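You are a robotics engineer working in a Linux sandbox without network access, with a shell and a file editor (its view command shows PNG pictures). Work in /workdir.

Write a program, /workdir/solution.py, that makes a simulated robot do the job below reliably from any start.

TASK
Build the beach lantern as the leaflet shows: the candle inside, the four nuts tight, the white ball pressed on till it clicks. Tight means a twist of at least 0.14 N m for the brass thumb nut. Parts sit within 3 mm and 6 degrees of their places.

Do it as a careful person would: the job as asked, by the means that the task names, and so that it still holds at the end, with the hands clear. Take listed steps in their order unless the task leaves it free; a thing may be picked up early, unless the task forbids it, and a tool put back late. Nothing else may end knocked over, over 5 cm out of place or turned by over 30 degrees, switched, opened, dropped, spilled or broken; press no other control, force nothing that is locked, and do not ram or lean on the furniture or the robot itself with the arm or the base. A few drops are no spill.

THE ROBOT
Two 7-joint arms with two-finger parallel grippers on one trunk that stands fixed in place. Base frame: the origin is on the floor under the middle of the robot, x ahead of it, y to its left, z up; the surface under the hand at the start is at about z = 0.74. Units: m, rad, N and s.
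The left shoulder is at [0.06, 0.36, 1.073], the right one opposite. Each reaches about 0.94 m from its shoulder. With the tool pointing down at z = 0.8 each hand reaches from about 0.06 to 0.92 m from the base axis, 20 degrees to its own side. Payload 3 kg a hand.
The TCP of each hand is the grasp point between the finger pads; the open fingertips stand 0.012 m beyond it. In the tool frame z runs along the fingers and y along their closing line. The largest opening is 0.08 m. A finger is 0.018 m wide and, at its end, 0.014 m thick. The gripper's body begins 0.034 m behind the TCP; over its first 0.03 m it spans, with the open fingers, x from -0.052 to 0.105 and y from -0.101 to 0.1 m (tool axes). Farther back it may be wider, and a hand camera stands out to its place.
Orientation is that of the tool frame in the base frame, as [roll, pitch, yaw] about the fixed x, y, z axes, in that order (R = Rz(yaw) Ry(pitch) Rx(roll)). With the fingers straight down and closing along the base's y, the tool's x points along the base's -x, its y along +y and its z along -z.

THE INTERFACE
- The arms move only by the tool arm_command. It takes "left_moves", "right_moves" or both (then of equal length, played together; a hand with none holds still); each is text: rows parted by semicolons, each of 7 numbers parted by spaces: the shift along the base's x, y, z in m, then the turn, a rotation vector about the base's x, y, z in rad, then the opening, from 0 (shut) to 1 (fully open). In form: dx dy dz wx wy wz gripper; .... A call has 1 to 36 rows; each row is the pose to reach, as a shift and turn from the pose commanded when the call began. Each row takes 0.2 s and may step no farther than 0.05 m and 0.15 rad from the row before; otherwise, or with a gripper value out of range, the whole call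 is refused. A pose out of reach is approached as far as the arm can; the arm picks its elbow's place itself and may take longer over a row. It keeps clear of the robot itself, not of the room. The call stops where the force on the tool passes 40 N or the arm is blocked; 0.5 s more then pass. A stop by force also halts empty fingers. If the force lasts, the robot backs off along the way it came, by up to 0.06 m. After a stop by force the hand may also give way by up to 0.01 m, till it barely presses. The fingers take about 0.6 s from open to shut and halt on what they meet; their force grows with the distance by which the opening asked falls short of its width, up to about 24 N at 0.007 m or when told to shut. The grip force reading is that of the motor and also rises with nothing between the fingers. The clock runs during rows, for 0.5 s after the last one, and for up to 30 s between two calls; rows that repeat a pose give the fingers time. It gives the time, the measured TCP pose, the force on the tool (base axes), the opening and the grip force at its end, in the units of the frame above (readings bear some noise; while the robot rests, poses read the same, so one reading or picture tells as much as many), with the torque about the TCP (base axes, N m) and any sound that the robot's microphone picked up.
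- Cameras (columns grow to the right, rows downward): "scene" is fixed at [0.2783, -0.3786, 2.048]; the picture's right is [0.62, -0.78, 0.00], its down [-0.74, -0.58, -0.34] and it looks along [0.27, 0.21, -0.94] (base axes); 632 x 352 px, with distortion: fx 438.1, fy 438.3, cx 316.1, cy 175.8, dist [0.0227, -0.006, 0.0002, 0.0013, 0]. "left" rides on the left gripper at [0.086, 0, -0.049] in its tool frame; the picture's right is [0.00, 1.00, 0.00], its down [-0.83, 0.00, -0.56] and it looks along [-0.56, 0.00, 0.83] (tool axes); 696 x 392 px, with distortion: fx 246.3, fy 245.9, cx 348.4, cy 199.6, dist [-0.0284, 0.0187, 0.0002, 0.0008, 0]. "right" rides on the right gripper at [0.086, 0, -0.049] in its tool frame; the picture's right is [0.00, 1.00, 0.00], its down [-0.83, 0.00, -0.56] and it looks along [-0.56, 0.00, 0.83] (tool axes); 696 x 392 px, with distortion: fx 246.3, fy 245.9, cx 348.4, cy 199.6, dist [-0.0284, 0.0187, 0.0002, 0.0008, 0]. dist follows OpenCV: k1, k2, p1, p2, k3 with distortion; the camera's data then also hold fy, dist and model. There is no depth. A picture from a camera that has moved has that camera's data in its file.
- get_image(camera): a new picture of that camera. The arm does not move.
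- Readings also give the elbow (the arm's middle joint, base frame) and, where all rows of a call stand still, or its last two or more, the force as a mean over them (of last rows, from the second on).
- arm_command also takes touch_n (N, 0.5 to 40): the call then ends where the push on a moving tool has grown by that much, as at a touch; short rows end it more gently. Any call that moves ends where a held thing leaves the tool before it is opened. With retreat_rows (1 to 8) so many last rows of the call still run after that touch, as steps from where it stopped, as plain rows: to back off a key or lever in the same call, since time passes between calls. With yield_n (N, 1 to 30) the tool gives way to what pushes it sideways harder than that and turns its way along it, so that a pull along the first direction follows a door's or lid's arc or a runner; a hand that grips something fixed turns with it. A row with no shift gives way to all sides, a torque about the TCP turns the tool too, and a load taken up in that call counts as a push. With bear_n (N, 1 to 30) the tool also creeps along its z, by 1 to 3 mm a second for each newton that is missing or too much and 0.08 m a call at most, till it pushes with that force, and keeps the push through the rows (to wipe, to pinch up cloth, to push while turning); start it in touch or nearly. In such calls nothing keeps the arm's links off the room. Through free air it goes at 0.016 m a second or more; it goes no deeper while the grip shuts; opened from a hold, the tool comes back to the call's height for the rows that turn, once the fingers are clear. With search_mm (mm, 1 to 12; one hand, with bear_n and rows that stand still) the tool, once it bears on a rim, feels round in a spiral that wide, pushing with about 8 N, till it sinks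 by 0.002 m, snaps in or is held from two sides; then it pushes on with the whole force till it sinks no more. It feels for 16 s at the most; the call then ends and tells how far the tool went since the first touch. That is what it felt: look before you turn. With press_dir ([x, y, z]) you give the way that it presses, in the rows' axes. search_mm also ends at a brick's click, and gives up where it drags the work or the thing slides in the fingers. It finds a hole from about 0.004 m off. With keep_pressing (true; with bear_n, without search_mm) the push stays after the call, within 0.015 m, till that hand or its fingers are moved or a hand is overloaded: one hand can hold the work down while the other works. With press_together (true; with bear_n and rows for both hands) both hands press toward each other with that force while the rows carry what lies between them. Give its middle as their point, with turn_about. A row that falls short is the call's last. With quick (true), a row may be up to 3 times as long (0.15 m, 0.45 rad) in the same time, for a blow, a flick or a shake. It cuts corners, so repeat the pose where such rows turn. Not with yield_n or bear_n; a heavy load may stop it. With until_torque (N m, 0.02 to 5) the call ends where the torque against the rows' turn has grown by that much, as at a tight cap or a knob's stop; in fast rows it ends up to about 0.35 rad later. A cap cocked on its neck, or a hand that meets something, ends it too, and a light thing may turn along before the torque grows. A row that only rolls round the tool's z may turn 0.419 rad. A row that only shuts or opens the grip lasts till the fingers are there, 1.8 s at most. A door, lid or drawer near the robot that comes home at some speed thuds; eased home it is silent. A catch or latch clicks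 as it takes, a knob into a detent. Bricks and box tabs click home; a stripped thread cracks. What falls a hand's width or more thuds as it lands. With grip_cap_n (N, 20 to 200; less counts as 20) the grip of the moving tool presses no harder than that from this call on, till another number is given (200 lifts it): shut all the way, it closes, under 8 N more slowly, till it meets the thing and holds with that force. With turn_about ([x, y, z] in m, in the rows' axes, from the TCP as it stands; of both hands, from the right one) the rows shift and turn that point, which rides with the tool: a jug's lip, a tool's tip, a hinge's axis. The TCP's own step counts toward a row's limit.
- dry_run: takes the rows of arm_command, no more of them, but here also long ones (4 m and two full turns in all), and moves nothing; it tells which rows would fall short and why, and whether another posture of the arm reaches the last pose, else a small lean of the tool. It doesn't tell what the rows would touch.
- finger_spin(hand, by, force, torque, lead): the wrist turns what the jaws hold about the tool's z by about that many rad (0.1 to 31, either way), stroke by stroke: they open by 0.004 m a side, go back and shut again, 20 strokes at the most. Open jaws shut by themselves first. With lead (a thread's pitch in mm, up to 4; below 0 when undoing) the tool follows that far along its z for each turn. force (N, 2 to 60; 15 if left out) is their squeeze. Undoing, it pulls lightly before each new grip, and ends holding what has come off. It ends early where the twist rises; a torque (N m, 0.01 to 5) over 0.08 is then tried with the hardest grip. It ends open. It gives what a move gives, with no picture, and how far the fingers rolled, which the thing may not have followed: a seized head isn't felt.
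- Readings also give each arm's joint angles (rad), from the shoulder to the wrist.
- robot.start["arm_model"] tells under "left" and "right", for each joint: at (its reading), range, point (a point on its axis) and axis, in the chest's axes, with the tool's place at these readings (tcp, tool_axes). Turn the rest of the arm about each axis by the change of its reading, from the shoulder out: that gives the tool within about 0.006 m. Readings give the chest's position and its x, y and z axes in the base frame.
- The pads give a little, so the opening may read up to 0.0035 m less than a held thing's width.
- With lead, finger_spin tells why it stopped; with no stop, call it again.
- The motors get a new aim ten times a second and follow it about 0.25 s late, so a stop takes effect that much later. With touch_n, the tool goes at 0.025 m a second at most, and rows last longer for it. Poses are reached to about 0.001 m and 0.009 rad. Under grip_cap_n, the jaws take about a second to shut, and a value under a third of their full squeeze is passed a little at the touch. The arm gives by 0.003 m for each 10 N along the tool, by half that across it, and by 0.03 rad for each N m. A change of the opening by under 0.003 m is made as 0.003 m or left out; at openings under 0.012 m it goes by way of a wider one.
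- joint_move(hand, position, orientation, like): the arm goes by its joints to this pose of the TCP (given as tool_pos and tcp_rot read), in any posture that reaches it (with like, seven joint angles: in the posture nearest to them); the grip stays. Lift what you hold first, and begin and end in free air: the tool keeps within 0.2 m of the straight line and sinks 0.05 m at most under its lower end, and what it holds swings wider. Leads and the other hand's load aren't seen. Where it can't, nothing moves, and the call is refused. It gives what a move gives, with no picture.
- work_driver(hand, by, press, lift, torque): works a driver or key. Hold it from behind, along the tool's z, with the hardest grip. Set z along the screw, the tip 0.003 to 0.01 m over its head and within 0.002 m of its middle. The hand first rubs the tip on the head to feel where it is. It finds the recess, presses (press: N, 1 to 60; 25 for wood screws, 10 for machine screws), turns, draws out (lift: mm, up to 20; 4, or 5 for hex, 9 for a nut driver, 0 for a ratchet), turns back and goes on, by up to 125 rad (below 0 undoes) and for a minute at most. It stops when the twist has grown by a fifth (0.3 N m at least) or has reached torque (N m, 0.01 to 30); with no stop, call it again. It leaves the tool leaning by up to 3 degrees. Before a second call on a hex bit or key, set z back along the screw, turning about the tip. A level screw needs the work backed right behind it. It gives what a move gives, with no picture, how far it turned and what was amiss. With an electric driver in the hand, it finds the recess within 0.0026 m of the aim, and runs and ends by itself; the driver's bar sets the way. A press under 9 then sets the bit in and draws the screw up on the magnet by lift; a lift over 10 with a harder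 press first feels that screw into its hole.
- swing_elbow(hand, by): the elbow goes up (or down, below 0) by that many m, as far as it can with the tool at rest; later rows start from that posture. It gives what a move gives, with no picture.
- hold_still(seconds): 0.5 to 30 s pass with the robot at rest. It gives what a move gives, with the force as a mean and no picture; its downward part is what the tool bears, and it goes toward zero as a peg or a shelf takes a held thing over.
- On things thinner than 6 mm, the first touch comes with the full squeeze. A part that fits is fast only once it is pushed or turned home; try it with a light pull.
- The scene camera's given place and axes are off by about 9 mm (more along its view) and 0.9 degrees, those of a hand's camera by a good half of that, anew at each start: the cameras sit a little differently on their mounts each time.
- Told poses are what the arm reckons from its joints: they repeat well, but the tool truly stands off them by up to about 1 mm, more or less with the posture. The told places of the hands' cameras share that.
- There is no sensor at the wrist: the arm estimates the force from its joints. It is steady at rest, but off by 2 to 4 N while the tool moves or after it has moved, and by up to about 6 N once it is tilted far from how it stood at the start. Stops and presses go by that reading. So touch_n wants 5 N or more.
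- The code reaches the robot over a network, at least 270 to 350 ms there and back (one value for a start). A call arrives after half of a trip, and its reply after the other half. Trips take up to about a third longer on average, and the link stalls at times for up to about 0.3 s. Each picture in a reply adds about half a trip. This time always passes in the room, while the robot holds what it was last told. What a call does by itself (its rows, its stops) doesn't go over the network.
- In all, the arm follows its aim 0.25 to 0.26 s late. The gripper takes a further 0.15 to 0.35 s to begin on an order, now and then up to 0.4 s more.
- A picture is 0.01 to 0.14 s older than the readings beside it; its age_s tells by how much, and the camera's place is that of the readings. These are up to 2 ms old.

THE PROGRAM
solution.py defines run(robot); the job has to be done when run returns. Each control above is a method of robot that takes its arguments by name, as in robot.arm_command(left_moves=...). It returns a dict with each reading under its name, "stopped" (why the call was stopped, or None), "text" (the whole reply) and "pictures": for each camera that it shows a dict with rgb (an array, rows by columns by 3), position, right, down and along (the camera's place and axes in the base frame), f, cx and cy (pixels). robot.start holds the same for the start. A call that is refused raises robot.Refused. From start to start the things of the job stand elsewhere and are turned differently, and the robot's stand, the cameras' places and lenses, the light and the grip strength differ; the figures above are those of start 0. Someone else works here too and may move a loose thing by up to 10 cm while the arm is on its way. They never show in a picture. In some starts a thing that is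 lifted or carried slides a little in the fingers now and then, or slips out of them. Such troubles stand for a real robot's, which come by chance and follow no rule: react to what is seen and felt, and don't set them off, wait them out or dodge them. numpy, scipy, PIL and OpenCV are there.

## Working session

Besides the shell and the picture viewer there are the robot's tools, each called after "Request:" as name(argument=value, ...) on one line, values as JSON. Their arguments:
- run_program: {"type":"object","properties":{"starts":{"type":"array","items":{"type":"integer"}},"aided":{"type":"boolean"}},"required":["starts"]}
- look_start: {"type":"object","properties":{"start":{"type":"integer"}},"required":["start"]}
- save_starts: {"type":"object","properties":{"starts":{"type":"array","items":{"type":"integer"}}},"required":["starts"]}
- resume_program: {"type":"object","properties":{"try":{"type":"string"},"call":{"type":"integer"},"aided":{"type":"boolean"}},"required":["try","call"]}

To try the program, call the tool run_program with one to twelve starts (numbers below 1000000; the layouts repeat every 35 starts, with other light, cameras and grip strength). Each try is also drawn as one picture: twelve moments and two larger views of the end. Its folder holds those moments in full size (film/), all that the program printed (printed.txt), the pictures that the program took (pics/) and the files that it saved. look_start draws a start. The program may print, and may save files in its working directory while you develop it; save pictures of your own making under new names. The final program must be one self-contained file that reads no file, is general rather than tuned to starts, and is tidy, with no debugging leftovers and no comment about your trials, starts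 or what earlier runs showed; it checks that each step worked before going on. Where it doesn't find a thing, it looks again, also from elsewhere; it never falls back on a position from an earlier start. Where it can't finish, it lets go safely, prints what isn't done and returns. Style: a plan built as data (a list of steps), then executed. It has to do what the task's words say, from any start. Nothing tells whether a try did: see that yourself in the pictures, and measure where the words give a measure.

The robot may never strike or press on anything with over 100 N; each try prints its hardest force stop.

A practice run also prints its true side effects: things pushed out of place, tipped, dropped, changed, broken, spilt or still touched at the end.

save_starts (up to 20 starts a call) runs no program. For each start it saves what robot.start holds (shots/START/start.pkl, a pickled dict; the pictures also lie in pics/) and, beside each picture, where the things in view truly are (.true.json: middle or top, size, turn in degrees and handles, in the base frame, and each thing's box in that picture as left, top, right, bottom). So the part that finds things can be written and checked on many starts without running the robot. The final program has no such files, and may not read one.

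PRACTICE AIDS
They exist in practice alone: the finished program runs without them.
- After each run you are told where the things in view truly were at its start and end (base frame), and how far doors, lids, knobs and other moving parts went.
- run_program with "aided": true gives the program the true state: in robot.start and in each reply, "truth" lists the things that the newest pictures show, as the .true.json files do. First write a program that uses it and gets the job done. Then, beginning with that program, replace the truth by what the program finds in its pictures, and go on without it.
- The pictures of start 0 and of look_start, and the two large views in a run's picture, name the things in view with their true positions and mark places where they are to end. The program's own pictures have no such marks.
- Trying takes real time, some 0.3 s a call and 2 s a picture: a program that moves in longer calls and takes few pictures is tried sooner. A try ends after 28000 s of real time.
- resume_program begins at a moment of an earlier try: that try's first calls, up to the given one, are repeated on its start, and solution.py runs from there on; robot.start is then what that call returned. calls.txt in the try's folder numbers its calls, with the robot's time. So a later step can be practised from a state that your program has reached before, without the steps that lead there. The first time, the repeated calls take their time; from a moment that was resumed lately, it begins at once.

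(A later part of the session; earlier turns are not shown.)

```bash
cd /workdir; ls; wc -l src/*.py; cat src/00_head.py src/10_geometry.py src/20_shapes.py src/25_parts.py
```

```text
dev
exp
pics
runs
shots
solution.py
src
start0
tools
view
   20 src/00_head.py
   71 src/10_geometry.py
  118 src/20_shapes.py
  185 src/25_parts.py
  195 src/30_vision.py
  242 src/35_search.py
  178 src/40_arm.py
  142 src/50_scene.py
  154 src/55_planning.py
  420 src/60_steps.py
   61 src/90_run.py
 1786 total
"""Builds the beach lantern: cup, candle, posts, panes, top frame, nuts, hood and ball.

The hand cameras find the parts by colour and then fit each part's edges to the picture.
The same fit calibrates the cameras and measures how a part sits in the fingers.
"""
import contextlib
import itertools
from dataclasses import dataclass, replace
from functools import cached_property

import cv2
import numpy as np
from scipy import ndimage
from scipy.spatial import ConvexHull, cKDTree
from scipy.spatial.transform import Rotation


class Trouble(Exception):
    """Something did not go as it should; the step may be tried again."""


# ---------------------------------------------------------------------------------------------
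# Poses (4 x 4 matrices; lengths in m, angles in rad)
# ---------------------------------------------------------------------------------------------

UP = np.array([0.0, 0.0, 1.0])
QUARTER = np.pi / 2
FINGERS_DOWN = np.diag([-1.0, 1.0, -1.0])
inverse = np.linalg.inv


def turn(vector):
    return Rotation.from_rotvec(vector).as_matrix()


def turn_vector(matrix):
    return Rotation.from_matrix(matrix).as_rotvec()


def pose(position=(0, 0, 0), rotation=None):
    result = np.eye(4)
    result[:3, 3] = position
    if rotation is not None:
        result[:3, :3] = rotation
    return result


def upright(x, y, z, yaw=0.0):
    return pose((x, y, z), turn(yaw * UP))


def twist(six):
    return pose(six[:3], turn(six[3:]))


def shifted(frame, shift):
    return pose(frame[:3, 3] + shift, frame[:3, :3])


def carry(frame, points):
    return np.asarray(points) @ frame[:3, :3].T + frame[:3, 3]


def yaw_of(frame):
    return np.arctan2(frame[1, 0], frame[0, 0])


def level(frame):
    return upright(*frame[:3, 3], yaw_of(frame))


def wrapped(angle, period=2 * np.pi):
    return (angle + period / 2) % period - period / 2


def unit(vectors):
    return vectors / (np.linalg.norm(vectors, axis=-1, keepdims=True) + 1e-12)


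def dot(a, b):
    return (a * b).sum(axis=-1)


def heading(angle):
    return np.array([np.cos(angle), np.sin(angle), 0.0])


def apart(a, b):
    """Level distance between two poses."""
    return np.linalg.norm(a[:2, 3] - b[:2, 3])


# ---------------------------------------------------------------------------------------------
# Shapes
# ---------------------------------------------------------------------------------------------

class Solid:
    """A convex body, given by its corners."""

    def __init__(self, corners):
        self.corners = np.asarray(corners, float)
        self.hull = ConvexHull(self.corners)
        self.planes = np.unique(self.hull.equations.round(7), axis=0)

    def distance(self, points):
        """Distance of the points from the body; it comes out short beside an edge."""
        return (points @ self.planes[:, :3].T + self.planes[:, 3]).max(axis=1)

    def hides(self, eye, points, margin):
        """Which points the body, grown by the margin, hides from the eye."""
        start = self.planes[:, :3] @ eye + self.planes[:, 3] - margin
        slope = (points - eye) @ self.planes[:, :3].T
        crossing = -start / np.where(np.abs(slope) < 1e-12, 1e-12, slope)
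        enters = np.where(slope < 0, crossing, 0.0).max(axis=1)
        leaves = np.where(slope >= 0, crossing, 1.0).min(axis=1)
        return enters < np.minimum(leaves, 1.0)

    @cached_property
    def wire(self):
        """Points along the edges, for clearance checks."""
        return np.array([sample[0] for sample in self.edges(0.005)] + list(self.corners))

    def edges(self, spacing, least=1):
        """Samples along the edges, each a point, a tangent and the two faces' normals."""
        normals = self.hull.equations[:, :3]
        samples = []
        for face, others in enumerate(self.hull.neighbors):
            for k, other in enumerate(others):
                if other > face and normals[face] @ normals[other] < 0.9999:
                    a, b = self.corners[np.delete(self.hull.simplices[face], k)]
                    faces = sorted((normals[face], normals[other]), key=lambda n: (-round(n[2], 3), abs(n[1])))
                    samples += edge_samples(a, b, *faces, spacing, least)
        return samples


def edge_samples(a, b, face, other_face, spacing, least=1):
    count = max(least, int(round(np.linalg.norm(b - a) / spacing)))
    return [(a + (b - a) * (k + 1) / (count + 1), unit(b - a), face, other_face) for k in range(count)]


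def box(xs, ys, zs):
    return Solid(list(itertools.product(xs, ys, zs)))


def slab(half_x, half_y, bottom, top):
    return box((-half_x, half_x), (-half_y, half_y), (bottom, top))


def mirrored(*corners):
    """A body with these corners on all four sides of its z axis."""
    return Solid([(x * sx, y * sy, z) for x, y, z in corners for sx, sy in CORNERS])


def circle(radius, z, centre=(0, 0), sides=32):
    angles = np.arange(sides) * 2 * np.pi / sides
    return np.c_[centre[0] + radius * np.cos(angles), centre[1] + radius * np.sin(angles),
                 np.full(sides, z)]


def square(half, z, centre=(0, 0)):
    return np.array([(centre[0] + half * x, centre[1] + half * y, z) for x, y in CORNERS])


def turned(*profile, centre=(0, 0), sides=32):
    """A convex body of revolution through the (radius, height) pairs."""
    return Solid(np.vstack([circle(radius, z, centre, sides) for radius, z in profile]))


def opening(loop, spacing):
    """Edge samples of a hole in a top face; its loop runs anticlockwise."""
    samples = []
    for a, b in zip(loop, np.roll(loop, -1, axis=0)):
        samples += edge_samples(a, b, UP, unit(np.cross(UP, b - a)), spacing)
    return samples


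class Shape:
    """What a thing looks like: its solids, the edges to fit, and the colour lost across them.

    Without a tone, any change of colour counts as an edge.
    """

    def __init__(self, solids, holes=(), tone=None, spacing=0.003, keep=None, least=1):
        self.solids = solids
        self.tone = tone
        self.wire = np.vstack([solid.wire for solid in solids])
        self.height = self.wire[:, 2].max()
        samples = [s for solid in solids for s in solid.edges(spacing, least)]
        samples = [s for s in samples if keep is None or keep(s[0])]
        samples += [s for loop in holes for s in opening(loop, spacing)]
        self.point, self.tangent, self.face, self.other_face = np.array(samples).swapaxes(0, 1)
        self.sharp = dot(self.face, self.other_face) < 0.6

    def outline(self, eye):
        """The edges that the eye sees: points, tangents and directions off the nearer face."""
        sight = unit(eye - self.point)
        facing, other_facing = dot(self.face, sight), dot(self.other_face, sight)
        crease = self.sharp & (np.minimum(facing, other_facing) > (0.12 if self.tone is None else 0)) & (facing > 0.12)
        rim = (facing * other_facing <= 0) & ~(self.sharp & (np.maximum(facing, other_facing) < 0.05))
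        for solid in self.solids:
            hidden = solid.hides(eye, self.point, -0.0004)
            crease, rim = crease & ~hidden, rim & ~hidden
        seen = np.where((facing > 0)[:, None], self.face, self.other_face)
        beyond = np.where((facing > 0)[:, None], self.other_face, self.face)
        outward = unit(beyond - seen * dot(seen, beyond)[:, None])
        outward = np.where(rim[:, None], unit(self.face + self.other_face), outward)
        use = crease | rim
        return self.point[use], self.tangent[use], outward[use]



# ---------------------------------------------------------------------------------------------
# The hand and the parts (a part's frame has its origin in the middle of its underside)
# ---------------------------------------------------------------------------------------------

TABLE = 0.74
FULL_OPENING = 0.08
FINGER_TIP = 0.012
CORNERS = ((1, 1), (-1, 1), (-1, -1), (1, -1))
EDGE_FLOOR = 0.02
FIXED = 1e-6
ASKEW = (0.002, 0.1, 0.1)       # doubt about the height and the leans of a part that doesn't stand straight

MOUNT = pose((0.086, 0, -0.048), turn((0, -0.5978, 0)) @ turn(QUARTER * UP))
HAND = [mirrored((0.024, 0.04, -0.034), (0.02, 0.102, -0.034), (0.033, 0.04, -0.1), (0.025, 0.102, -0.1)),
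        box((-0.053, 0), (-0.017, 0.017), (-0.085, -0.038)),
        Solid([(x, y, z) for y in (-0.022, 0.022)
               for x, z in ((0.02, -0.1), (0.02, -0.08), (0.088, -0.041), (0.108, -0.062), (0.093, -0.081))]),
        mirrored((0.044, 0.025, -0.108), (0.029, 0.092, -0.11), (0.046, 0.03, -0.15), (0.029, 0.092, -0.14)),
        turned((0.05, -0.15), (0.06, -0.18), (0.06, -0.3), sides=8)]


def finger_solids(gap, margin=0.0):
    profile = ((0, 0.012), (0.014, 0.012), (0.026, -0.034), (0.006, -0.034), (0, -0.012))
    return [Solid([(x * (0.009 + margin), side * (gap / 2 + y), z) for x in (-1, 1) for y, z in profile])
            for side in (1, -1)]


def stance(position, yaw=0.0, tilt=0.0):
    """A tool pose. At yaw 0 the camera is on the robot's side; tilt swings the fingers from it."""
    return pose(position, turn(yaw * UP) @ turn((0, -tilt, 0)) @ FINGERS_DOWN)


@dataclass(eq=False)
class Kind:
    """A kind of part: how it looks, how it is searched for and how it is held."""

    name: str
    shape: Shape
    tint: str                   # its colour
    marks: list                 # the outline, and any holes, that it shows from all sides
    turns: int = 0              # how many ways round it looks alike; 0 if it is round
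    rest: float = 0.0           # how high above the table it stands at first
    count: int = 1
    width: float = 0.0          # between the pads
    spare: float = 0.008        # room left at each pad when the fingers go round it
    grips: list = ()            # tool poses in its frame
    play: tuple = (0.0005, FIXED, FIXED, FIXED)     # doubt about its height, leans and turn at rest
    sway: float = 0.02          # how far it may swing between the pads
    windows: tuple = (6, 4, 3, 2, 1.5)              # pixels within which its edges are sought, round by round
    crown: Shape = None         # what shows of it from afar, if the rest is hidden

    @property
    def opening(self):
        return min(self.width + 2 * self.spare, FULL_OPENING)


@dataclass(eq=False)
class Part:
    kind: Kind
    place: np.ndarray

    @property
    def stands(self):
        return self.place[2, 2] > 0.975

    @property
    def settled(self):
        """Its pose, less any slight lean."""
        return level(self.place) if self.place[2, 2] > 0.996 else self.place

    @property
    def play(self):
        return self.kind.play if self.place[2, 2] > 0.996 else (*ASKEW, self.kind.play[3])

    @property
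    def middle(self):
        return carry(self.place, self.kind.shape.height / 2 * UP)

    def bodies(self, frame=np.eye(4)):
        return [(solid, frame @ self.place) for solid in self.kind.shape.solids]


def ways_round(kind, place):
    """The poses in which a part fills a place equally well."""
    count = kind.turns or 24
    return [place @ upright(0, 0, 0, 2 * np.pi * k / count) for k in range(count)]


def resting(kind, place):
    """The pose, raised or lowered till the part touches the table."""
    return shifted(place, (TABLE - carry(place, kind.shape.wire)[:, 2].min()) * UP)


RODS = [(0.047 * x, 0.047 * y) for x, y in CORNERS]
BLUE, GREEN = np.array([-0.2, 0, 1.0]), np.array([-1.0, 1.2, -0.2])
BASE_TOP, ROD_TOP = 0.02, 0.137
NUT_GRIP = 0.0155
TILTS = (0, 0.15, 0.3, 0.42, 0.53, -0.15, -0.3, -0.45, -0.6, -0.72)


def straight_rim(top):
    """Keeps a plate's upper edges, less the rounded corners; shadows blur the lower ones."""
    return lambda p: abs(p[2] - top) < 1e-6 and min(abs(p[:2])) < 0.056 < max(abs(p[:2]))


def lowest_grip(tilt):
    """The height of the tool at which a corner of a finger just clears the table."""
    return 0.0018 + FINGER_TIP * np.cos(tilt) + 0.009 * abs(np.sin(tilt))


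def round_grips(height=0.0):
    return [stance(max(height, lowest_grip(tilt)) * UP, yaw, tilt)
            for yaw in np.arange(24) * np.pi / 12 for tilt in TILTS]


def cramped_grips(kind):
    """More grips for a round part, also off its middle, for places where the hand has little room."""
    height = min(grip[2, 3] for grip in kind.grips)
    return [stance(max(height, lowest_grip(tilt)) * UP + off * heading(yaw), yaw, tilt)
            for yaw in np.arange(48) * np.pi / 24 for tilt in TILTS for off in (-0.005, 0, 0.005)
            if off * tilt <= 0]


BASE = Kind(
    "base",
    Shape([slab(0.063, 0.063, 0, BASE_TOP)]
          + [turned((0.0028, BASE_TOP), (0.0028, ROD_TOP), centre=rod, sides=6) for rod in RODS],
          [circle(0.0243, BASE_TOP)], BLUE, 0.004, straight_rim(BASE_TOP)),
    "blue", [square(0.063, BASE_TOP)], turns=4, width=0.005, spare=0.012, play=(0.0005, 0.002, 0.002, 0.1),
    grips=[stance((*rod, 0.113), np.arctan2(rod[1], rod[0]) + side * QUARTER) for rod in RODS for side in (1, -1)])
ROD = Kind(
    "rod", Shape([turned((0.0024, 0.1), (0.0024, ROD_TOP - 0.001), (0.0016, ROD_TOP), sides=12)],
                 spacing=0.002, keep=lambda p: p[2] > 0.101), "pale", [])
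CUP = Kind(
    "cup", Shape([turned((0.0226, 0), (0.0226, 0.0176))]),
    "brass", [circle(0.022, 0.012)], width=0.046, grips=round_grips(0.017))
CANDLE = Kind(
    "candle", Shape([turned((0.0198, 0), (0.0198, 0.0505), (0.0185, 0.052))]),
    "pale", [circle(0.0195, 0.052)], width=0.04, grips=round_grips(0.042))
POST_TOP = [square(0.009, 0.104), circle(0.0032, 0.104, sides=10),
            square(0.002, 0.104, (0.007, 0)), square(0.002, 0.104, (0, 0.007))]
POST = Kind(
    "post", Shape([slab(0.009, 0.009, 0, 0.104)], POST_TOP[1:2], spacing=0.002,
                  keep=lambda p: max(p[:2]) < 0.008 or min(abs(p[:2])) > 0.0028),
    "pale", [circle(0.01, 0.104)], turns=1, rest=0.01, count=4, width=0.018, spare=0.006,
    play=(0.0005, 0.004, 0.004, 0.05), windows=(2.5, 2, 1.5),
    grips=[stance((0, 0, 0.0985), k * QUARTER) for k in range(4)])
PANE = Kind(
    "pane", Shape([slab(0.041, 0.0015, 0, 0.099)], tone=GREEN, spacing=0.005, least=5),
    "green", [square(1, 0.096) * (0.041, 0.0015, 1)], turns=2, rest=0.006, count=4, width=0.003,
    play=(0.0005, 0.04, 0.005, 0.1), sway=0.04,
    crown=Shape([slab(0.041, 0.0015, 0, 0.099)], tone=GREEN, spacing=0.005, least=5, keep=lambda p: p[2] > 0.07),
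    grips=[stance((x, 0, z), yaw, tilt) for x in (0, -0.022, 0.022) for z in (0.09, 0.094) for yaw in (0, np.pi)
           for tilt in (0, 0.1, 0.2, -0.1, -0.2)])
FRAME = Kind(
    "top frame",
    Shape([slab(0.063, 0.063, 0, 0.01)], [circle(0.03, 0.01)] + [circle(0.0032, 0.01, rod, 8) for rod in RODS],
          BLUE, 0.004, straight_rim(0.01)),
    "blue", [square(0.063, 0.01), circle(0.03, 0.01)], turns=4, width=0.034, spare=0.006,
    play=(0.0005, 0.002, 0.002, 0.1),
    grips=[stance(0.046 * heading(k * QUARTER) + lowest_grip(tilt) * UP, (k + side) * QUARTER, tilt)
           for k in range(4) for side in (1, -1) for tilt in (0, 0.15, 0.3, -0.15, -0.3)])
NUT = Kind(
    "nut", Shape([turned((0.009, 0), (0.009, 0.011), (0.008, 0.012), sides=20)], [circle(0.0025, 0.012, sides=10)]),
    "brass", [circle(0.009, 0.009)], count=4, width=0.018, spare=0.006, grips=round_grips(NUT_GRIP))
HOOD = Kind(
    "hood",
    Shape([turned((0.038, 0.007), (0.038, 0.008), (0.0145, 0.0235)), turned((0.0145, 0.0235), (0.0145, 0.0405)),
           turned((0.019, 0.0405), (0.019, 0.0415), (0.003, 0.0456)),
           turned((0.0027, 0.0456), (0.0027, 0.0525), (0.0008, 0.056), sides=12)]),
    "copper", [circle(0.038, 0.012)], width=0.038, grips=round_grips(0.041))
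BALL = Kind(
    "ball",
    Shape([turned(*[(0.011 * np.cos(a), 0.0105 + 0.011 * np.sin(a)) for a in np.linspace(-1.2, 1.4, 10)], sides=20)]),
    "pale", [circle(0.011, 0.011)], width=0.022, spare=0.006, sway=FIXED, grips=round_grips())
STRIP = Kind(
    "strip", Shape([slab(0.018, 0.085, 0, 0.008)], spacing=0.004, keep=lambda p: p[2] > 0.007),
    "beech", [square(1, 0.008) * (0.018, 0.085, 1)], turns=2)
LEAFLET = Kind(
    "leaflet",
    Shape([Solid([(x, y, z) for y in (-0.209, 0.209) for x, z in ((0, 0), (0.156, 0.3), (0.2, 0))])],
          tone=BLUE, spacing=0.01, keep=lambda p: p[0] < 0.14 and p[2] > 1.9 * p[0] - 0.001),
    "pale", [square(1, 0) * (0.02, 0.209, 1) + (0.02, 0, 0)], turns=1)
```

```bash
cd /workdir; cat src/30_vision.py src/35_search.py
```

```text
# ---------------------------------------------------------------------------------------------
# Pictures and edge fitting
# ---------------------------------------------------------------------------------------------

def camera_pose(picture):
    left, _, right = np.linalg.svd(np.array([picture[k] for k in ("right", "down", "along")]).T)
    return pose(picture["position"], left @ right)


class View:
    """A hand camera's picture, with the places that it was taken from."""

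    def __init__(self, picture, arm):
        self.arm = arm
        self.gap = arm.gap
        self.held = arm.held and replace(arm.held)
        self.light = (np.asarray(picture["rgb"], np.float32) / 255) ** 2.2
        self.told = camera_pose(picture)
        self.tool = self.told @ inverse(arm.mount)
        self.focal = np.array([picture["f"], picture.get("fy", picture["f"])])
        self.centre = np.array([picture["cx"], picture["cy"]])
        self.distortion = picture.get("dist", np.zeros(5))

    @property
    def camera(self):
        return self.told @ self.arm.mount_error

    def pixels(self, points):
        """Where points in the camera's frame show; far off the picture if they are behind it."""
        k1, k2, p1, p2, k3 = self.distortion
        x, y = (np.clip(points[..., k] / np.maximum(points[..., 2], 1e-4), -3, 3) for k in (0, 1))
        r2 = x * x + y * y
        radial = 1 + r2 * (k1 + r2 * (k2 + r2 * k3))
        bent = np.stack([x * radial + 2 * p1 * x * y + p2 * (r2 + 2 * x * x),
                         y * radial + p1 * (r2 + 2 * y * y) + 2 * p2 * x * y], axis=-1)
        return np.where((r2 < 4)[..., None], bent * self.focal + self.centre, -1e4)

    def project(self, points):
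        return self.pixels(carry(inverse(self.camera), points))

    def inside(self, pixels, border=4):
        return ((pixels > border) & (pixels < np.array(self.light.shape[1::-1]) - 1 - border)).all(axis=-1)

    @cached_property
    def fingers(self):
        return [(solid, self.tool) for solid in finger_solids(self.gap, 0.003)]

    @cached_property
    def hand(self):
        """The fingers and what they hold."""
        return self.fingers + (self.held.bodies(self.tool) if self.held else [])

    @cached_property
    def wood(self):
        """The colour of the table, in linear light and of unit length."""
        pixels = self.project(grid(TABLE, (0.4, 0.84), (-0.5, 0.33), 0.01))
        colours = unit(sample(self.light, pixels)[self.inside(pixels)])
        return unit(np.median(np.vstack([colours] + [self.arm.wood] * 150), axis=0))

    def tint(self, name):
        """How surely each pixel has the named colour."""
        log = np.log(cv2.GaussianBlur(self.light, (0, 0), 0.7) / self.wood.astype(np.float32) + 0.003) / 2.2
        red, yellow = log[..., 0] - log[..., 1], log[..., 1] - log[..., 2]
        dark = ramp(np.median(log[..., 1]) - log[..., 1], 0.8, 1.2) * ramp(red, 0, 0.1)
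        return {"blue": ramp(-yellow, 0.4, 0.6),
                "green": ramp(-red, 0.15, 0.35) * ramp(yellow - red, 0.05, 0.2) * ramp(yellow, -0.5, -0.35),
                "pale": ramp(-red - yellow, 0.08, 0.25) * ramp(red, -0.4, -0.3),
                "brass": np.maximum(ramp(yellow, 0.15, 0.5), dark),
                "copper": ramp(red, 0.15, 0.35),
                "beech": ramp(red, 0, 0.06) * ramp(-red, -0.2, -0.12)}[name]

    def clear_of(self, bodies):
        """A mask that is zero where the bodies show."""
        mask = np.ones(self.light.shape[:2], np.uint8)
        for solid, place in bodies:
            points = carry(inverse(self.camera) @ place, solid.wire)
            pixels = self.pixels(points)
            pixels = pixels[pixels[:, 0] > -1e3]
            if len(pixels):
                cv2.fillConvexPoly(mask, cv2.convexHull(pixels.round().astype(np.int32)), 0)
        return cv2.erode(mask, np.ones((5, 5)))


def ramp(values, low, high):
    return np.clip((values - low) / (high - low), 0, 1)


def grid(z, xs, ys, cell):
    return np.stack(np.meshgrid(np.arange(*xs, cell), np.arange(*ys, cell), [z], indexing="ij"), axis=-1)[:, :, 0]


def sample(image, pixels, how=cv2.INTER_LINEAR):
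    pixels = pixels.astype(np.float32)
    return cv2.remap(image, pixels[..., 0], pixels[..., 1], how)


class Sighting:
    """One shape in one view; frame(x) gives its pose in the camera's frame for the unknowns x."""

    def __init__(self, view, shape, frame, blockers=()):
        self.view, self.shape, self.frame, self.blockers = view, shape, frame, blockers
        self.points = self.found = self.normals = self.contrast = None

    def predict(self, x):
        """Works out where the unhidden edges should show, and their outward normals."""
        view, frame = self.view, self.frame(x)
        points, tangents, outward = self.shape.outline(inverse(frame)[:3, 3])
        pixels = view.pixels(carry(frame, points))
        use = view.inside(pixels, 6)
        for solid, place in self.view.fingers + list(self.blockers):
            camera = inverse(place) @ view.camera
            use &= ~solid.hides(camera[:3, 3], carry(camera @ frame, points), 0.0008)
        points, pixels = points[use], pixels[use]
        along = view.pixels(carry(frame, points + 1e-4 * tangents[use])) - pixels
        normals = unit(along[:, ::-1] * (1, -1))
        off = view.pixels(carry(frame, points + 1e-4 * outward[use])) - pixels
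        self.points, self.normals = points, normals * np.sign(dot(off, normals))[:, None]
        return pixels

    def strength(self, pixels, offsets):
        """How strong an edge lies at each offset along the normals."""
        line = pixels[:, None] + self.normals[:, None] * offsets[None, :, None]
        across = (self.normals[:, ::-1] * (1, -1))[:, None]
        inner, outer = (sum(sample(self.view.light, line + side * self.normals[:, None] + k * across,
                                   cv2.INTER_CUBIC) for k in (-0.8, 0, 0.8)) / 3 for side in (-0.5, 0.5))
        brightness = np.linalg.norm(inner, axis=-1).mean(axis=1) + 0.01
        step = (inner - outer) / brightness[:, None, None]
        if self.shape.tone is not None:
            return np.maximum(step @ self.shape.tone, 0)
        # Grain and shadows only change how much of the wood's colour there is, so that counts less.
        wood = self.view.wood
        return np.linalg.norm(step - 0.8 * (step @ wood)[..., None] * wood, axis=-1)

    def search(self, x, window):
        """Finds the edge that lies best within so many pixels of each predicted one."""
        pixels = self.predict(x)
        if not len(pixels):
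            self.found, self.contrast = pixels, np.zeros(0)
            return
        offsets = np.arange(-window - 1.5, window + 1.51, 0.25)
        strength = self.strength(pixels, offsets)
        peaks = (strength >= ndimage.maximum_filter1d(strength, 5, axis=1)) & (np.abs(offsets) <= window)
        best = (strength * peaks * np.exp(-0.5 * (offsets / window) ** 2)).argmax(axis=1)
        rows = np.arange(len(best))
        self.contrast = strength[rows, best] * peaks[rows, best]
        weight = np.maximum(strength - 0.6 * self.contrast[:, None], 0) * (np.abs(offsets - offsets[best, None]) <= 1.5)
        self.found = pixels + self.normals * (weight @ offsets / (weight.sum(axis=1) + 1e-9))[:, None]

    @property
    def strong(self):
        return self.contrast > EDGE_FLOOR

    def misses(self, x):
        """Pixels between the predicted and the found edges."""
        return dot(self.view.pixels(carry(self.frame(x), self.points)) - self.found, self.normals)

    def support(self, x):
        """How clearly the edges show; the few that run across the picture count as much as all together."""
        clear = ramp(self.contrast, 0, 0.15) * (np.abs(self.misses(x)) < 1.2)
        crosswise = self.normals[:, 1] ** 2
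        return clear @ crosswise / (crosswise.sum() + 1e-6) + clear.sum() / max(1, len(clear))


class Fit:
    """Fits unknowns, known to be zero within their spreads, to the edges of some sightings.

    One more unknown takes up the part of a pixel by which all outlines seem swollen or shrunk.
    """

    def __init__(self, sightings, spreads, windows=(5, 3, 2, 1.5), start=None):
        spreads = np.append(spreads, 0.3)
        x = np.zeros(len(spreads)) if start is None else np.append(start, 0)

        def misses(values):
            return [s.misses(values[:-1]) + values[-1] for s in sightings]

        for window in windows:
            for sighting in sightings:
                sighting.search(x[:-1], window)
            strong = np.concatenate([s.strong for s in sightings])
            miss = np.concatenate(misses(x))
            slopes = np.array([(np.concatenate(misses(x + 1e-6 * e)) - miss) / 1e-6 for e in np.eye(len(x))]).T
            step = np.zeros(len(x))
            for scale in np.geomspace(window, max(0.6, window / 3), 6):
                weight = strong / (1 + ((miss + slopes @ step) / scale) ** 2) ** 2
                information = slopes.T @ (slopes * weight[:, None]) + np.diag(spreads ** -2)
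                step = -np.linalg.solve(information, slopes.T @ (weight * miss) + x / spreads ** 2)
            x = x + step
        self.x = x[:-1]
        self.surprise = ((x / spreads) ** 2).sum()
        agreeing = [s.strong & (np.abs(miss) < 0.9) for s, miss in zip(sightings, misses(x))]
        self.count = int(sum(a.sum() for a in agreeing))
        self.share = self.count / max(1, sum(len(a) for a in agreeing))
        self.shares = [a.mean() if len(a) else 0.0 for a in agreeing]


# ---------------------------------------------------------------------------------------------
# Searching the table
# ---------------------------------------------------------------------------------------------

CELL = 0.002


def from_above(views, images, masks, points):
    """The mean, over the views, of what their images show at the points; near views count more."""
    total = weights = 0
    for view, image, mask in zip(views, images, masks):
        pixels = view.project(points)
        weight = sample(mask.astype(np.float32), pixels) * 0.1 / ((points - view.camera[:3, 3]) ** 2).sum(axis=-1)
        total, weights = total + weight * sample(image.astype(np.float32), pixels), weights + weight
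    return total / (weights + 0.05)


def stencil(marks, yaw, cell):
    """A filter that takes the mean round an outline, and in its holes, from the mean within it."""
    reach = int(np.linalg.norm(marks[0][:, :2], axis=1).max() / cell) + 7
    zones = np.zeros((2 * reach + 1, 2 * reach + 1), np.uint8)
    for k, loop in enumerate(marks):
        cells = carry(upright(0, 0, 0, yaw), loop)[:, 1::-1] / cell + reach
        cv2.fillPoly(zones, [(cells * 16).round().astype(np.int32)], 2 if k else 1, shift=4)
    away = ndimage.distance_transform_edt(zones == 0)
    others = [zone / zone.sum() for zone in ((away > 1.2) & (away < 5.2), zones == 2) if zone.any()]
    return ((zones == 1) / (zones == 1).sum() - np.mean(others, axis=0)).astype(np.float32)


def matches(image, points, marks, yaws, cell):
    """Scores and poses at which an image from above matches the marks, best first."""
    scores = np.empty((len(yaws), *image.shape), np.float32)
    for k, yaw in enumerate(yaws):
        scores[k] = cv2.filter2D(image.astype(np.float32), -1, stencil(marks, yaw, cell), borderType=cv2.BORDER_REPLICATE)
    found = []
    for k, yaw in enumerate(yaws):
        tops = cv2.dilate(scores.take(range(k - 4, k + 5), axis=0, mode="wrap").max(axis=0), np.ones((9, 9)))
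        found += [(scores[k, i, j], upright(*points[i, j] - marks[0][0, 2] * UP, yaw))
                  for i, j in np.argwhere((scores[k] == tops) & (tops > 0.05))]
    return sorted(found, key=lambda pair: -pair[0])


def candidates(views, kind, bounds, bodies=(), yaws=None):
    """Scores and poses of the places that have a kind's colour in its outline, best first."""
    points = grid(TABLE + kind.rest + kind.marks[0][0, 2], *bounds, CELL)
    masks = [view.clear_of(view.hand + list(bodies)) for view in views]
    tint = from_above(views, (view.tint(kind.tint) for view in views), masks, points)
    if yaws is None:
        yaws = np.arange(0, 2 * np.pi / kind.turns, 0.06) if kind.turns else [0.0]
    return matches(tint, points, kind.marks, yaws, CELL)


def likeliest(views, kind, bounds, yaws=None):
    """The pose of a large thing that has to be there."""
    for _, place in candidates(views, kind, bounds, yaws=yaws):
        return place
    raise Trouble(f"the {kind.name} is not to be seen")


def refine(views, kind, place, spreads, windows=(5, 3, 2, 1.5), bodies=()):
    """Fits a standing part's pose to the views; the spreads go along and about its own axes."""
    fit = Fit([Sighting(view, kind.shape, lambda x, seen=inverse(view.camera) @ place: seen @ twist(x), bodies)
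               for view in views], spreads, windows)
    return place @ twist(fit.x), fit


def refine_together(views, parts, about, spreads, windows, around):
    """Fits one level shift and turn, about a pose, to parts that stand fast together."""
    def sighting(view, part):
        seen, offset = inverse(view.camera) @ about, inverse(about) @ part.place
        blockers = [body for other in around if other is not part and other.kind is not BASE for body in other.bodies()]
        return Sighting(view, part.kind.shape, lambda x: seen @ upright(x[0], x[1], 0, x[2]) @ offset, blockers)

    fit = Fit([sighting(view, part) for view in views for part in parts], spreads, windows)
    return about @ upright(fit.x[0], fit.x[1], 0, fit.x[2]) @ inverse(about), fit


def refine_held(view, kind, place):
    """A held part's pose in the tool's frame: about as it was, or else slid down and swung."""
    tool = inverse(view.camera) @ view.tool
    down = -view.tool[2, :3]

    def attempt(start, spreads, windows):
        sighting = Sighting(view, kind.shape, lambda x: tool @ twist(x) @ start)
        fit = Fit([sighting], spreads, windows)
        return sighting.support(fit.x) - 0.01 * fit.surprise, twist(fit.x) @ start

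    middle = Part(kind, place).middle
    lever = np.cross(middle, down)[1]
    swings = np.sign(lever) * np.arange(0, 0.3, 0.07) if abs(lever) > 0.012 else [0]
    options = [attempt(place, (0.0007, 0.0005, 0.0004, 0.006, min(kind.sway, 0.006), 0.006), (4, 3, 2, 1.5))]
    for slide, swing in itertools.product(np.arange(0, 0.02, 0.003), swings):
        start = twist((0, 0, 0, 0, swing, 0)) @ shifted(place, slide * down)
        if carry(start, kind.shape.wire)[:, 2].min() < FINGER_TIP - 0.001:
            score, found = attempt(start, (0.0015, 0.0005, 0.002, 0.006, kind.sway, 0.006), (6, 4, 3, 2, 1.5))
            options.append((score - 0.05 - 3 * abs(slide) - abs(swing), found))
    return max(options, key=lambda option: option[0])[1]


def bore_darkness(views, place):
    """How much darker than the face round it a nut's bore looks, where a view sees a face."""
    scores = []
    for view, (height, outward) in itertools.product(views, ((NUT.shape.height, 1), (0, -1))):
        rings = view.project(carry(place, [circle(radius, height, sides=12) for radius in (0.001, 0.0058)]))
        if outward * unit(view.camera[:3, 3] - place[:3, 3]) @ place[:3, 2] > 0.35 and view.inside(rings).all():
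            bore, face = np.median(sample(view.light, rings).sum(axis=-1), axis=1)
            scores.append(np.clip(1 - bore / (face + 1e-6), -0.3, 1))
    return sum(scores) / (len(scores) + 0.5)


def refine_nut(views, place, bodies):
    """The best fit of a nut that stands about there, or else leans or lies on its side."""
    def best(starts, spreads):
        fits = [refine(views, NUT, start, spreads, NUT.windows, bodies) for start in starts]
        return max(((fit.share + 0.5 * bore_darkness(views, found), found, fit) for found, fit in fits),
                   key=lambda option: option[0])

    x, y = place[:2, 3]
    score, *standing = best([upright(x, y, TABLE + z) for z in (0, STRIP.shape.height)], (0.008, 0.008, *NUT.play))
    if score > 1:
        return standing
    middle = pose(-NUT.shape.height / 2 * UP)
    starts = [resting(NUT, upright(x, y, 0, yaw) @ twist((0, 0, 0, 0, lean, 0)) @ middle)
              for lean in (0.55, QUARTER) for yaw in np.arange(12) * np.pi / 6]
    toppled_score, *toppled = best(starts, (0.004, 0.004, 0.001, 0.1, 0.1, FIXED))
    return toppled if toppled_score > score + 0.12 and not Part(NUT, toppled[0]).stands else standing


def refine_found(views, kind, place, bodies):
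    """The best fit of a part whose colour shows about there."""
    if kind is NUT:
        return refine_nut(views, place, bodies)
    seen = replace(kind, shape=kind.crown or kind.shape)

    def best(starts, play):
        return max((refine(views, seen, start, (0.008, 0.008, *play), kind.windows, bodies) for start in starts),
                   key=lambda pair: pair[1].share)

    if kind is POST:
        return best([by_grooves(views, shifted(place, -drop * UP)) for drop in (0, POST.rest)], kind.play)
    found, fit = best([place], kind.play)
    if kind is PANE and 0.3 < fit.share < 0.8:
        # A pane that has dropped back into its rack may ride on one end of the slot.
        raised, raised_fit = best([found @ twist((-0.09 * pitch, 0, 0.008, 0, pitch, 0)) for pitch in (-0.17, 0.17)],
                                  (*ASKEW, 0.1))
        if raised_fit.share > fit.share + 0.15:
            return raised, raised_fit
    return found, fit


def find(views, kind, count, bounds, bodies):
    """Up to so many poses at which both the colour and the edges of a kind of part show."""
    found = []
    options = candidates(views, kind, bounds, bodies, yaws=[0.0] if kind is POST else None)
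    for score, place in options[:36 if kind is PANE else count + 3]:
        if score > (0.08 if kind is PANE else max(0.3, 0.4 * options[0][0])):
            near = [view for view in views if view.inside(view.project(place[:3, 3]), 10)]
            near = sorted(near, key=lambda view: apart(view.camera, place))[:10] or views[:1]
            hiding = [(solid, at) for solid, at in bodies if apart(at, place) < 0.15]
            place, fit = refine_found(near, kind, place, hiding)
            if fit.share > (0.5 if kind is PANE else 0.45):
                found.append((fit.share + (kind is not PANE) * score, place))
    chosen = []
    for _, place in sorted(found, key=lambda pair: -pair[0]):
        if all(apart(place, other) > (0.04 if kind is PANE else 0.015) for other in chosen):
            chosen.append(place)
    return chosen[:count]


def by_grooves(views, place):
    """A post's pose from the pattern on its top, turned so that the grooves face its x and y."""
    x, y, z = carry(place, POST.shape.height * UP)
    points = grid(z, (x - 0.02, x + 0.02), (y - 0.02, y + 0.02), 0.0005)
    blues = [view.light[..., 2] for view in views]
    images = (np.minimum(blue / (np.percentile(sample(blue, view.project(points)), 93) + 1e-3), 1)
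              for blue, view in zip(blues, views))
    top = from_above(views, images, [view.clear_of(view.hand) for view in views], points)
    options = matches(top, points, POST_TOP, np.arange(0, 2 * np.pi, 0.05), 0.0005)
    return options[0][1] if options else place


def calibrate(views, plates):
    """Fits each camera's true place on its hand together with the places of the blue plates."""
    arms = list(dict.fromkeys(view.arm for view in views))

    def frame(view, number):
        own, plate = 6 * arms.index(view.arm), 6 * (len(arms) + number)
        return lambda x: inverse(view.told @ twist(x[own:own + 6])) @ plates[number][1] @ twist(x[plate:plate + 6])

    spreads = [0.01] * 6 * len(arms) + [0.02, 0.02, 0.0002, 0.001, 0.001, 0.1] * len(plates)
    start = None
    for some in ([view for view in views if view.tool[2, 3] > 1], views, views):
        fit = Fit([Sighting(view, kind.shape, frame(view, k)) for view in some for k, (kind, _) in enumerate(plates)],
                  spreads, (14, 10, 6, 4, 2, 1.5), start)
        start = fit.x
    for k, arm in enumerate(arms):
        arm.mount_error = twist(fit.x[6 * k:6 * k + 6])
    return fit


def table_bounds(views):
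    """The table's front edge and its right and left edges: the strongest long lines near them."""
    points = grid(TABLE, (0.2, 1.0), (-0.72, 0.54), CELL)
    masks = [view.clear_of(view.hand) for view in views]
    seen = from_above(views, masks, masks, points)
    colour = np.dstack([np.log(from_above(views, [view.light[..., k] for view in views], masks, points)
                               / (seen + 1e-3) + 0.01) for k in range(3)])
    colour[seen < 0.6] = np.nan

    def edge(strips, places, low, high):
        change = np.linalg.norm(np.nan_to_num(strips[4:] - strips[:-4]).mean(axis=1), axis=-1)
        places = places[2:-2]
        return places[(change * (places > low) * (places < high)).argmax()]

    xs, ys = points[:, 0, 0], points[0, :, 1]
    lengthwise = colour[xs > 0.4].swapaxes(0, 1)
    return (edge(colour[:, np.abs(ys) < 0.4], xs, 0.2, 0.42),
            edge(lengthwise, ys, -0.72, -0.45), edge(lengthwise, ys, 0.28, 0.54))


def find_leaflet(views):
    """The leaflet's pose: its edges tell how far off it stands, and its white foot how far aside."""
    place = likeliest(views, LEAFLET, ((0.6, 1.1), (-0.45, 0.35)), np.linspace(-0.15, 0.15, 11))
    masks = [view.clear_of(view.hand) for view in views]
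    ys = np.arange(-0.4, 0.4, CELL)
    for _ in range(2):
        place, _ = refine(views, LEAFLET, place, (0.02, 0.003, FIXED, FIXED, FIXED, 0.05), (12, 8, 5, 3, 2))
        foot = carry(place, np.c_[np.full(len(ys), 0.002), ys, np.full(len(ys), 0.003)])[None]
        white = from_above(views, (view.tint("pale") for view in views), masks, foot)[0]
        place = place @ pose((0, ys[ndimage.uniform_filter1d(white, int(0.418 / CELL)).argmax()], 0))
    return place


def find_strip(views, leaflet):
    """The pose of the low wooden strip in front of the leaflet, or None."""
    x, y = leaflet[:2, 3]
    for _, place in candidates(views, STRIP, ((0.6, x), (y - 0.15, y + 0.15)), Part(LEAFLET, leaflet).bodies(),
                               np.linspace(-0.5, 0.5, 21))[:1]:
        place, fit = refine(views, STRIP, place, (0.005, 0.005, FIXED, FIXED, FIXED, 0.05))
        return place if fit.share > 0.6 else None
```

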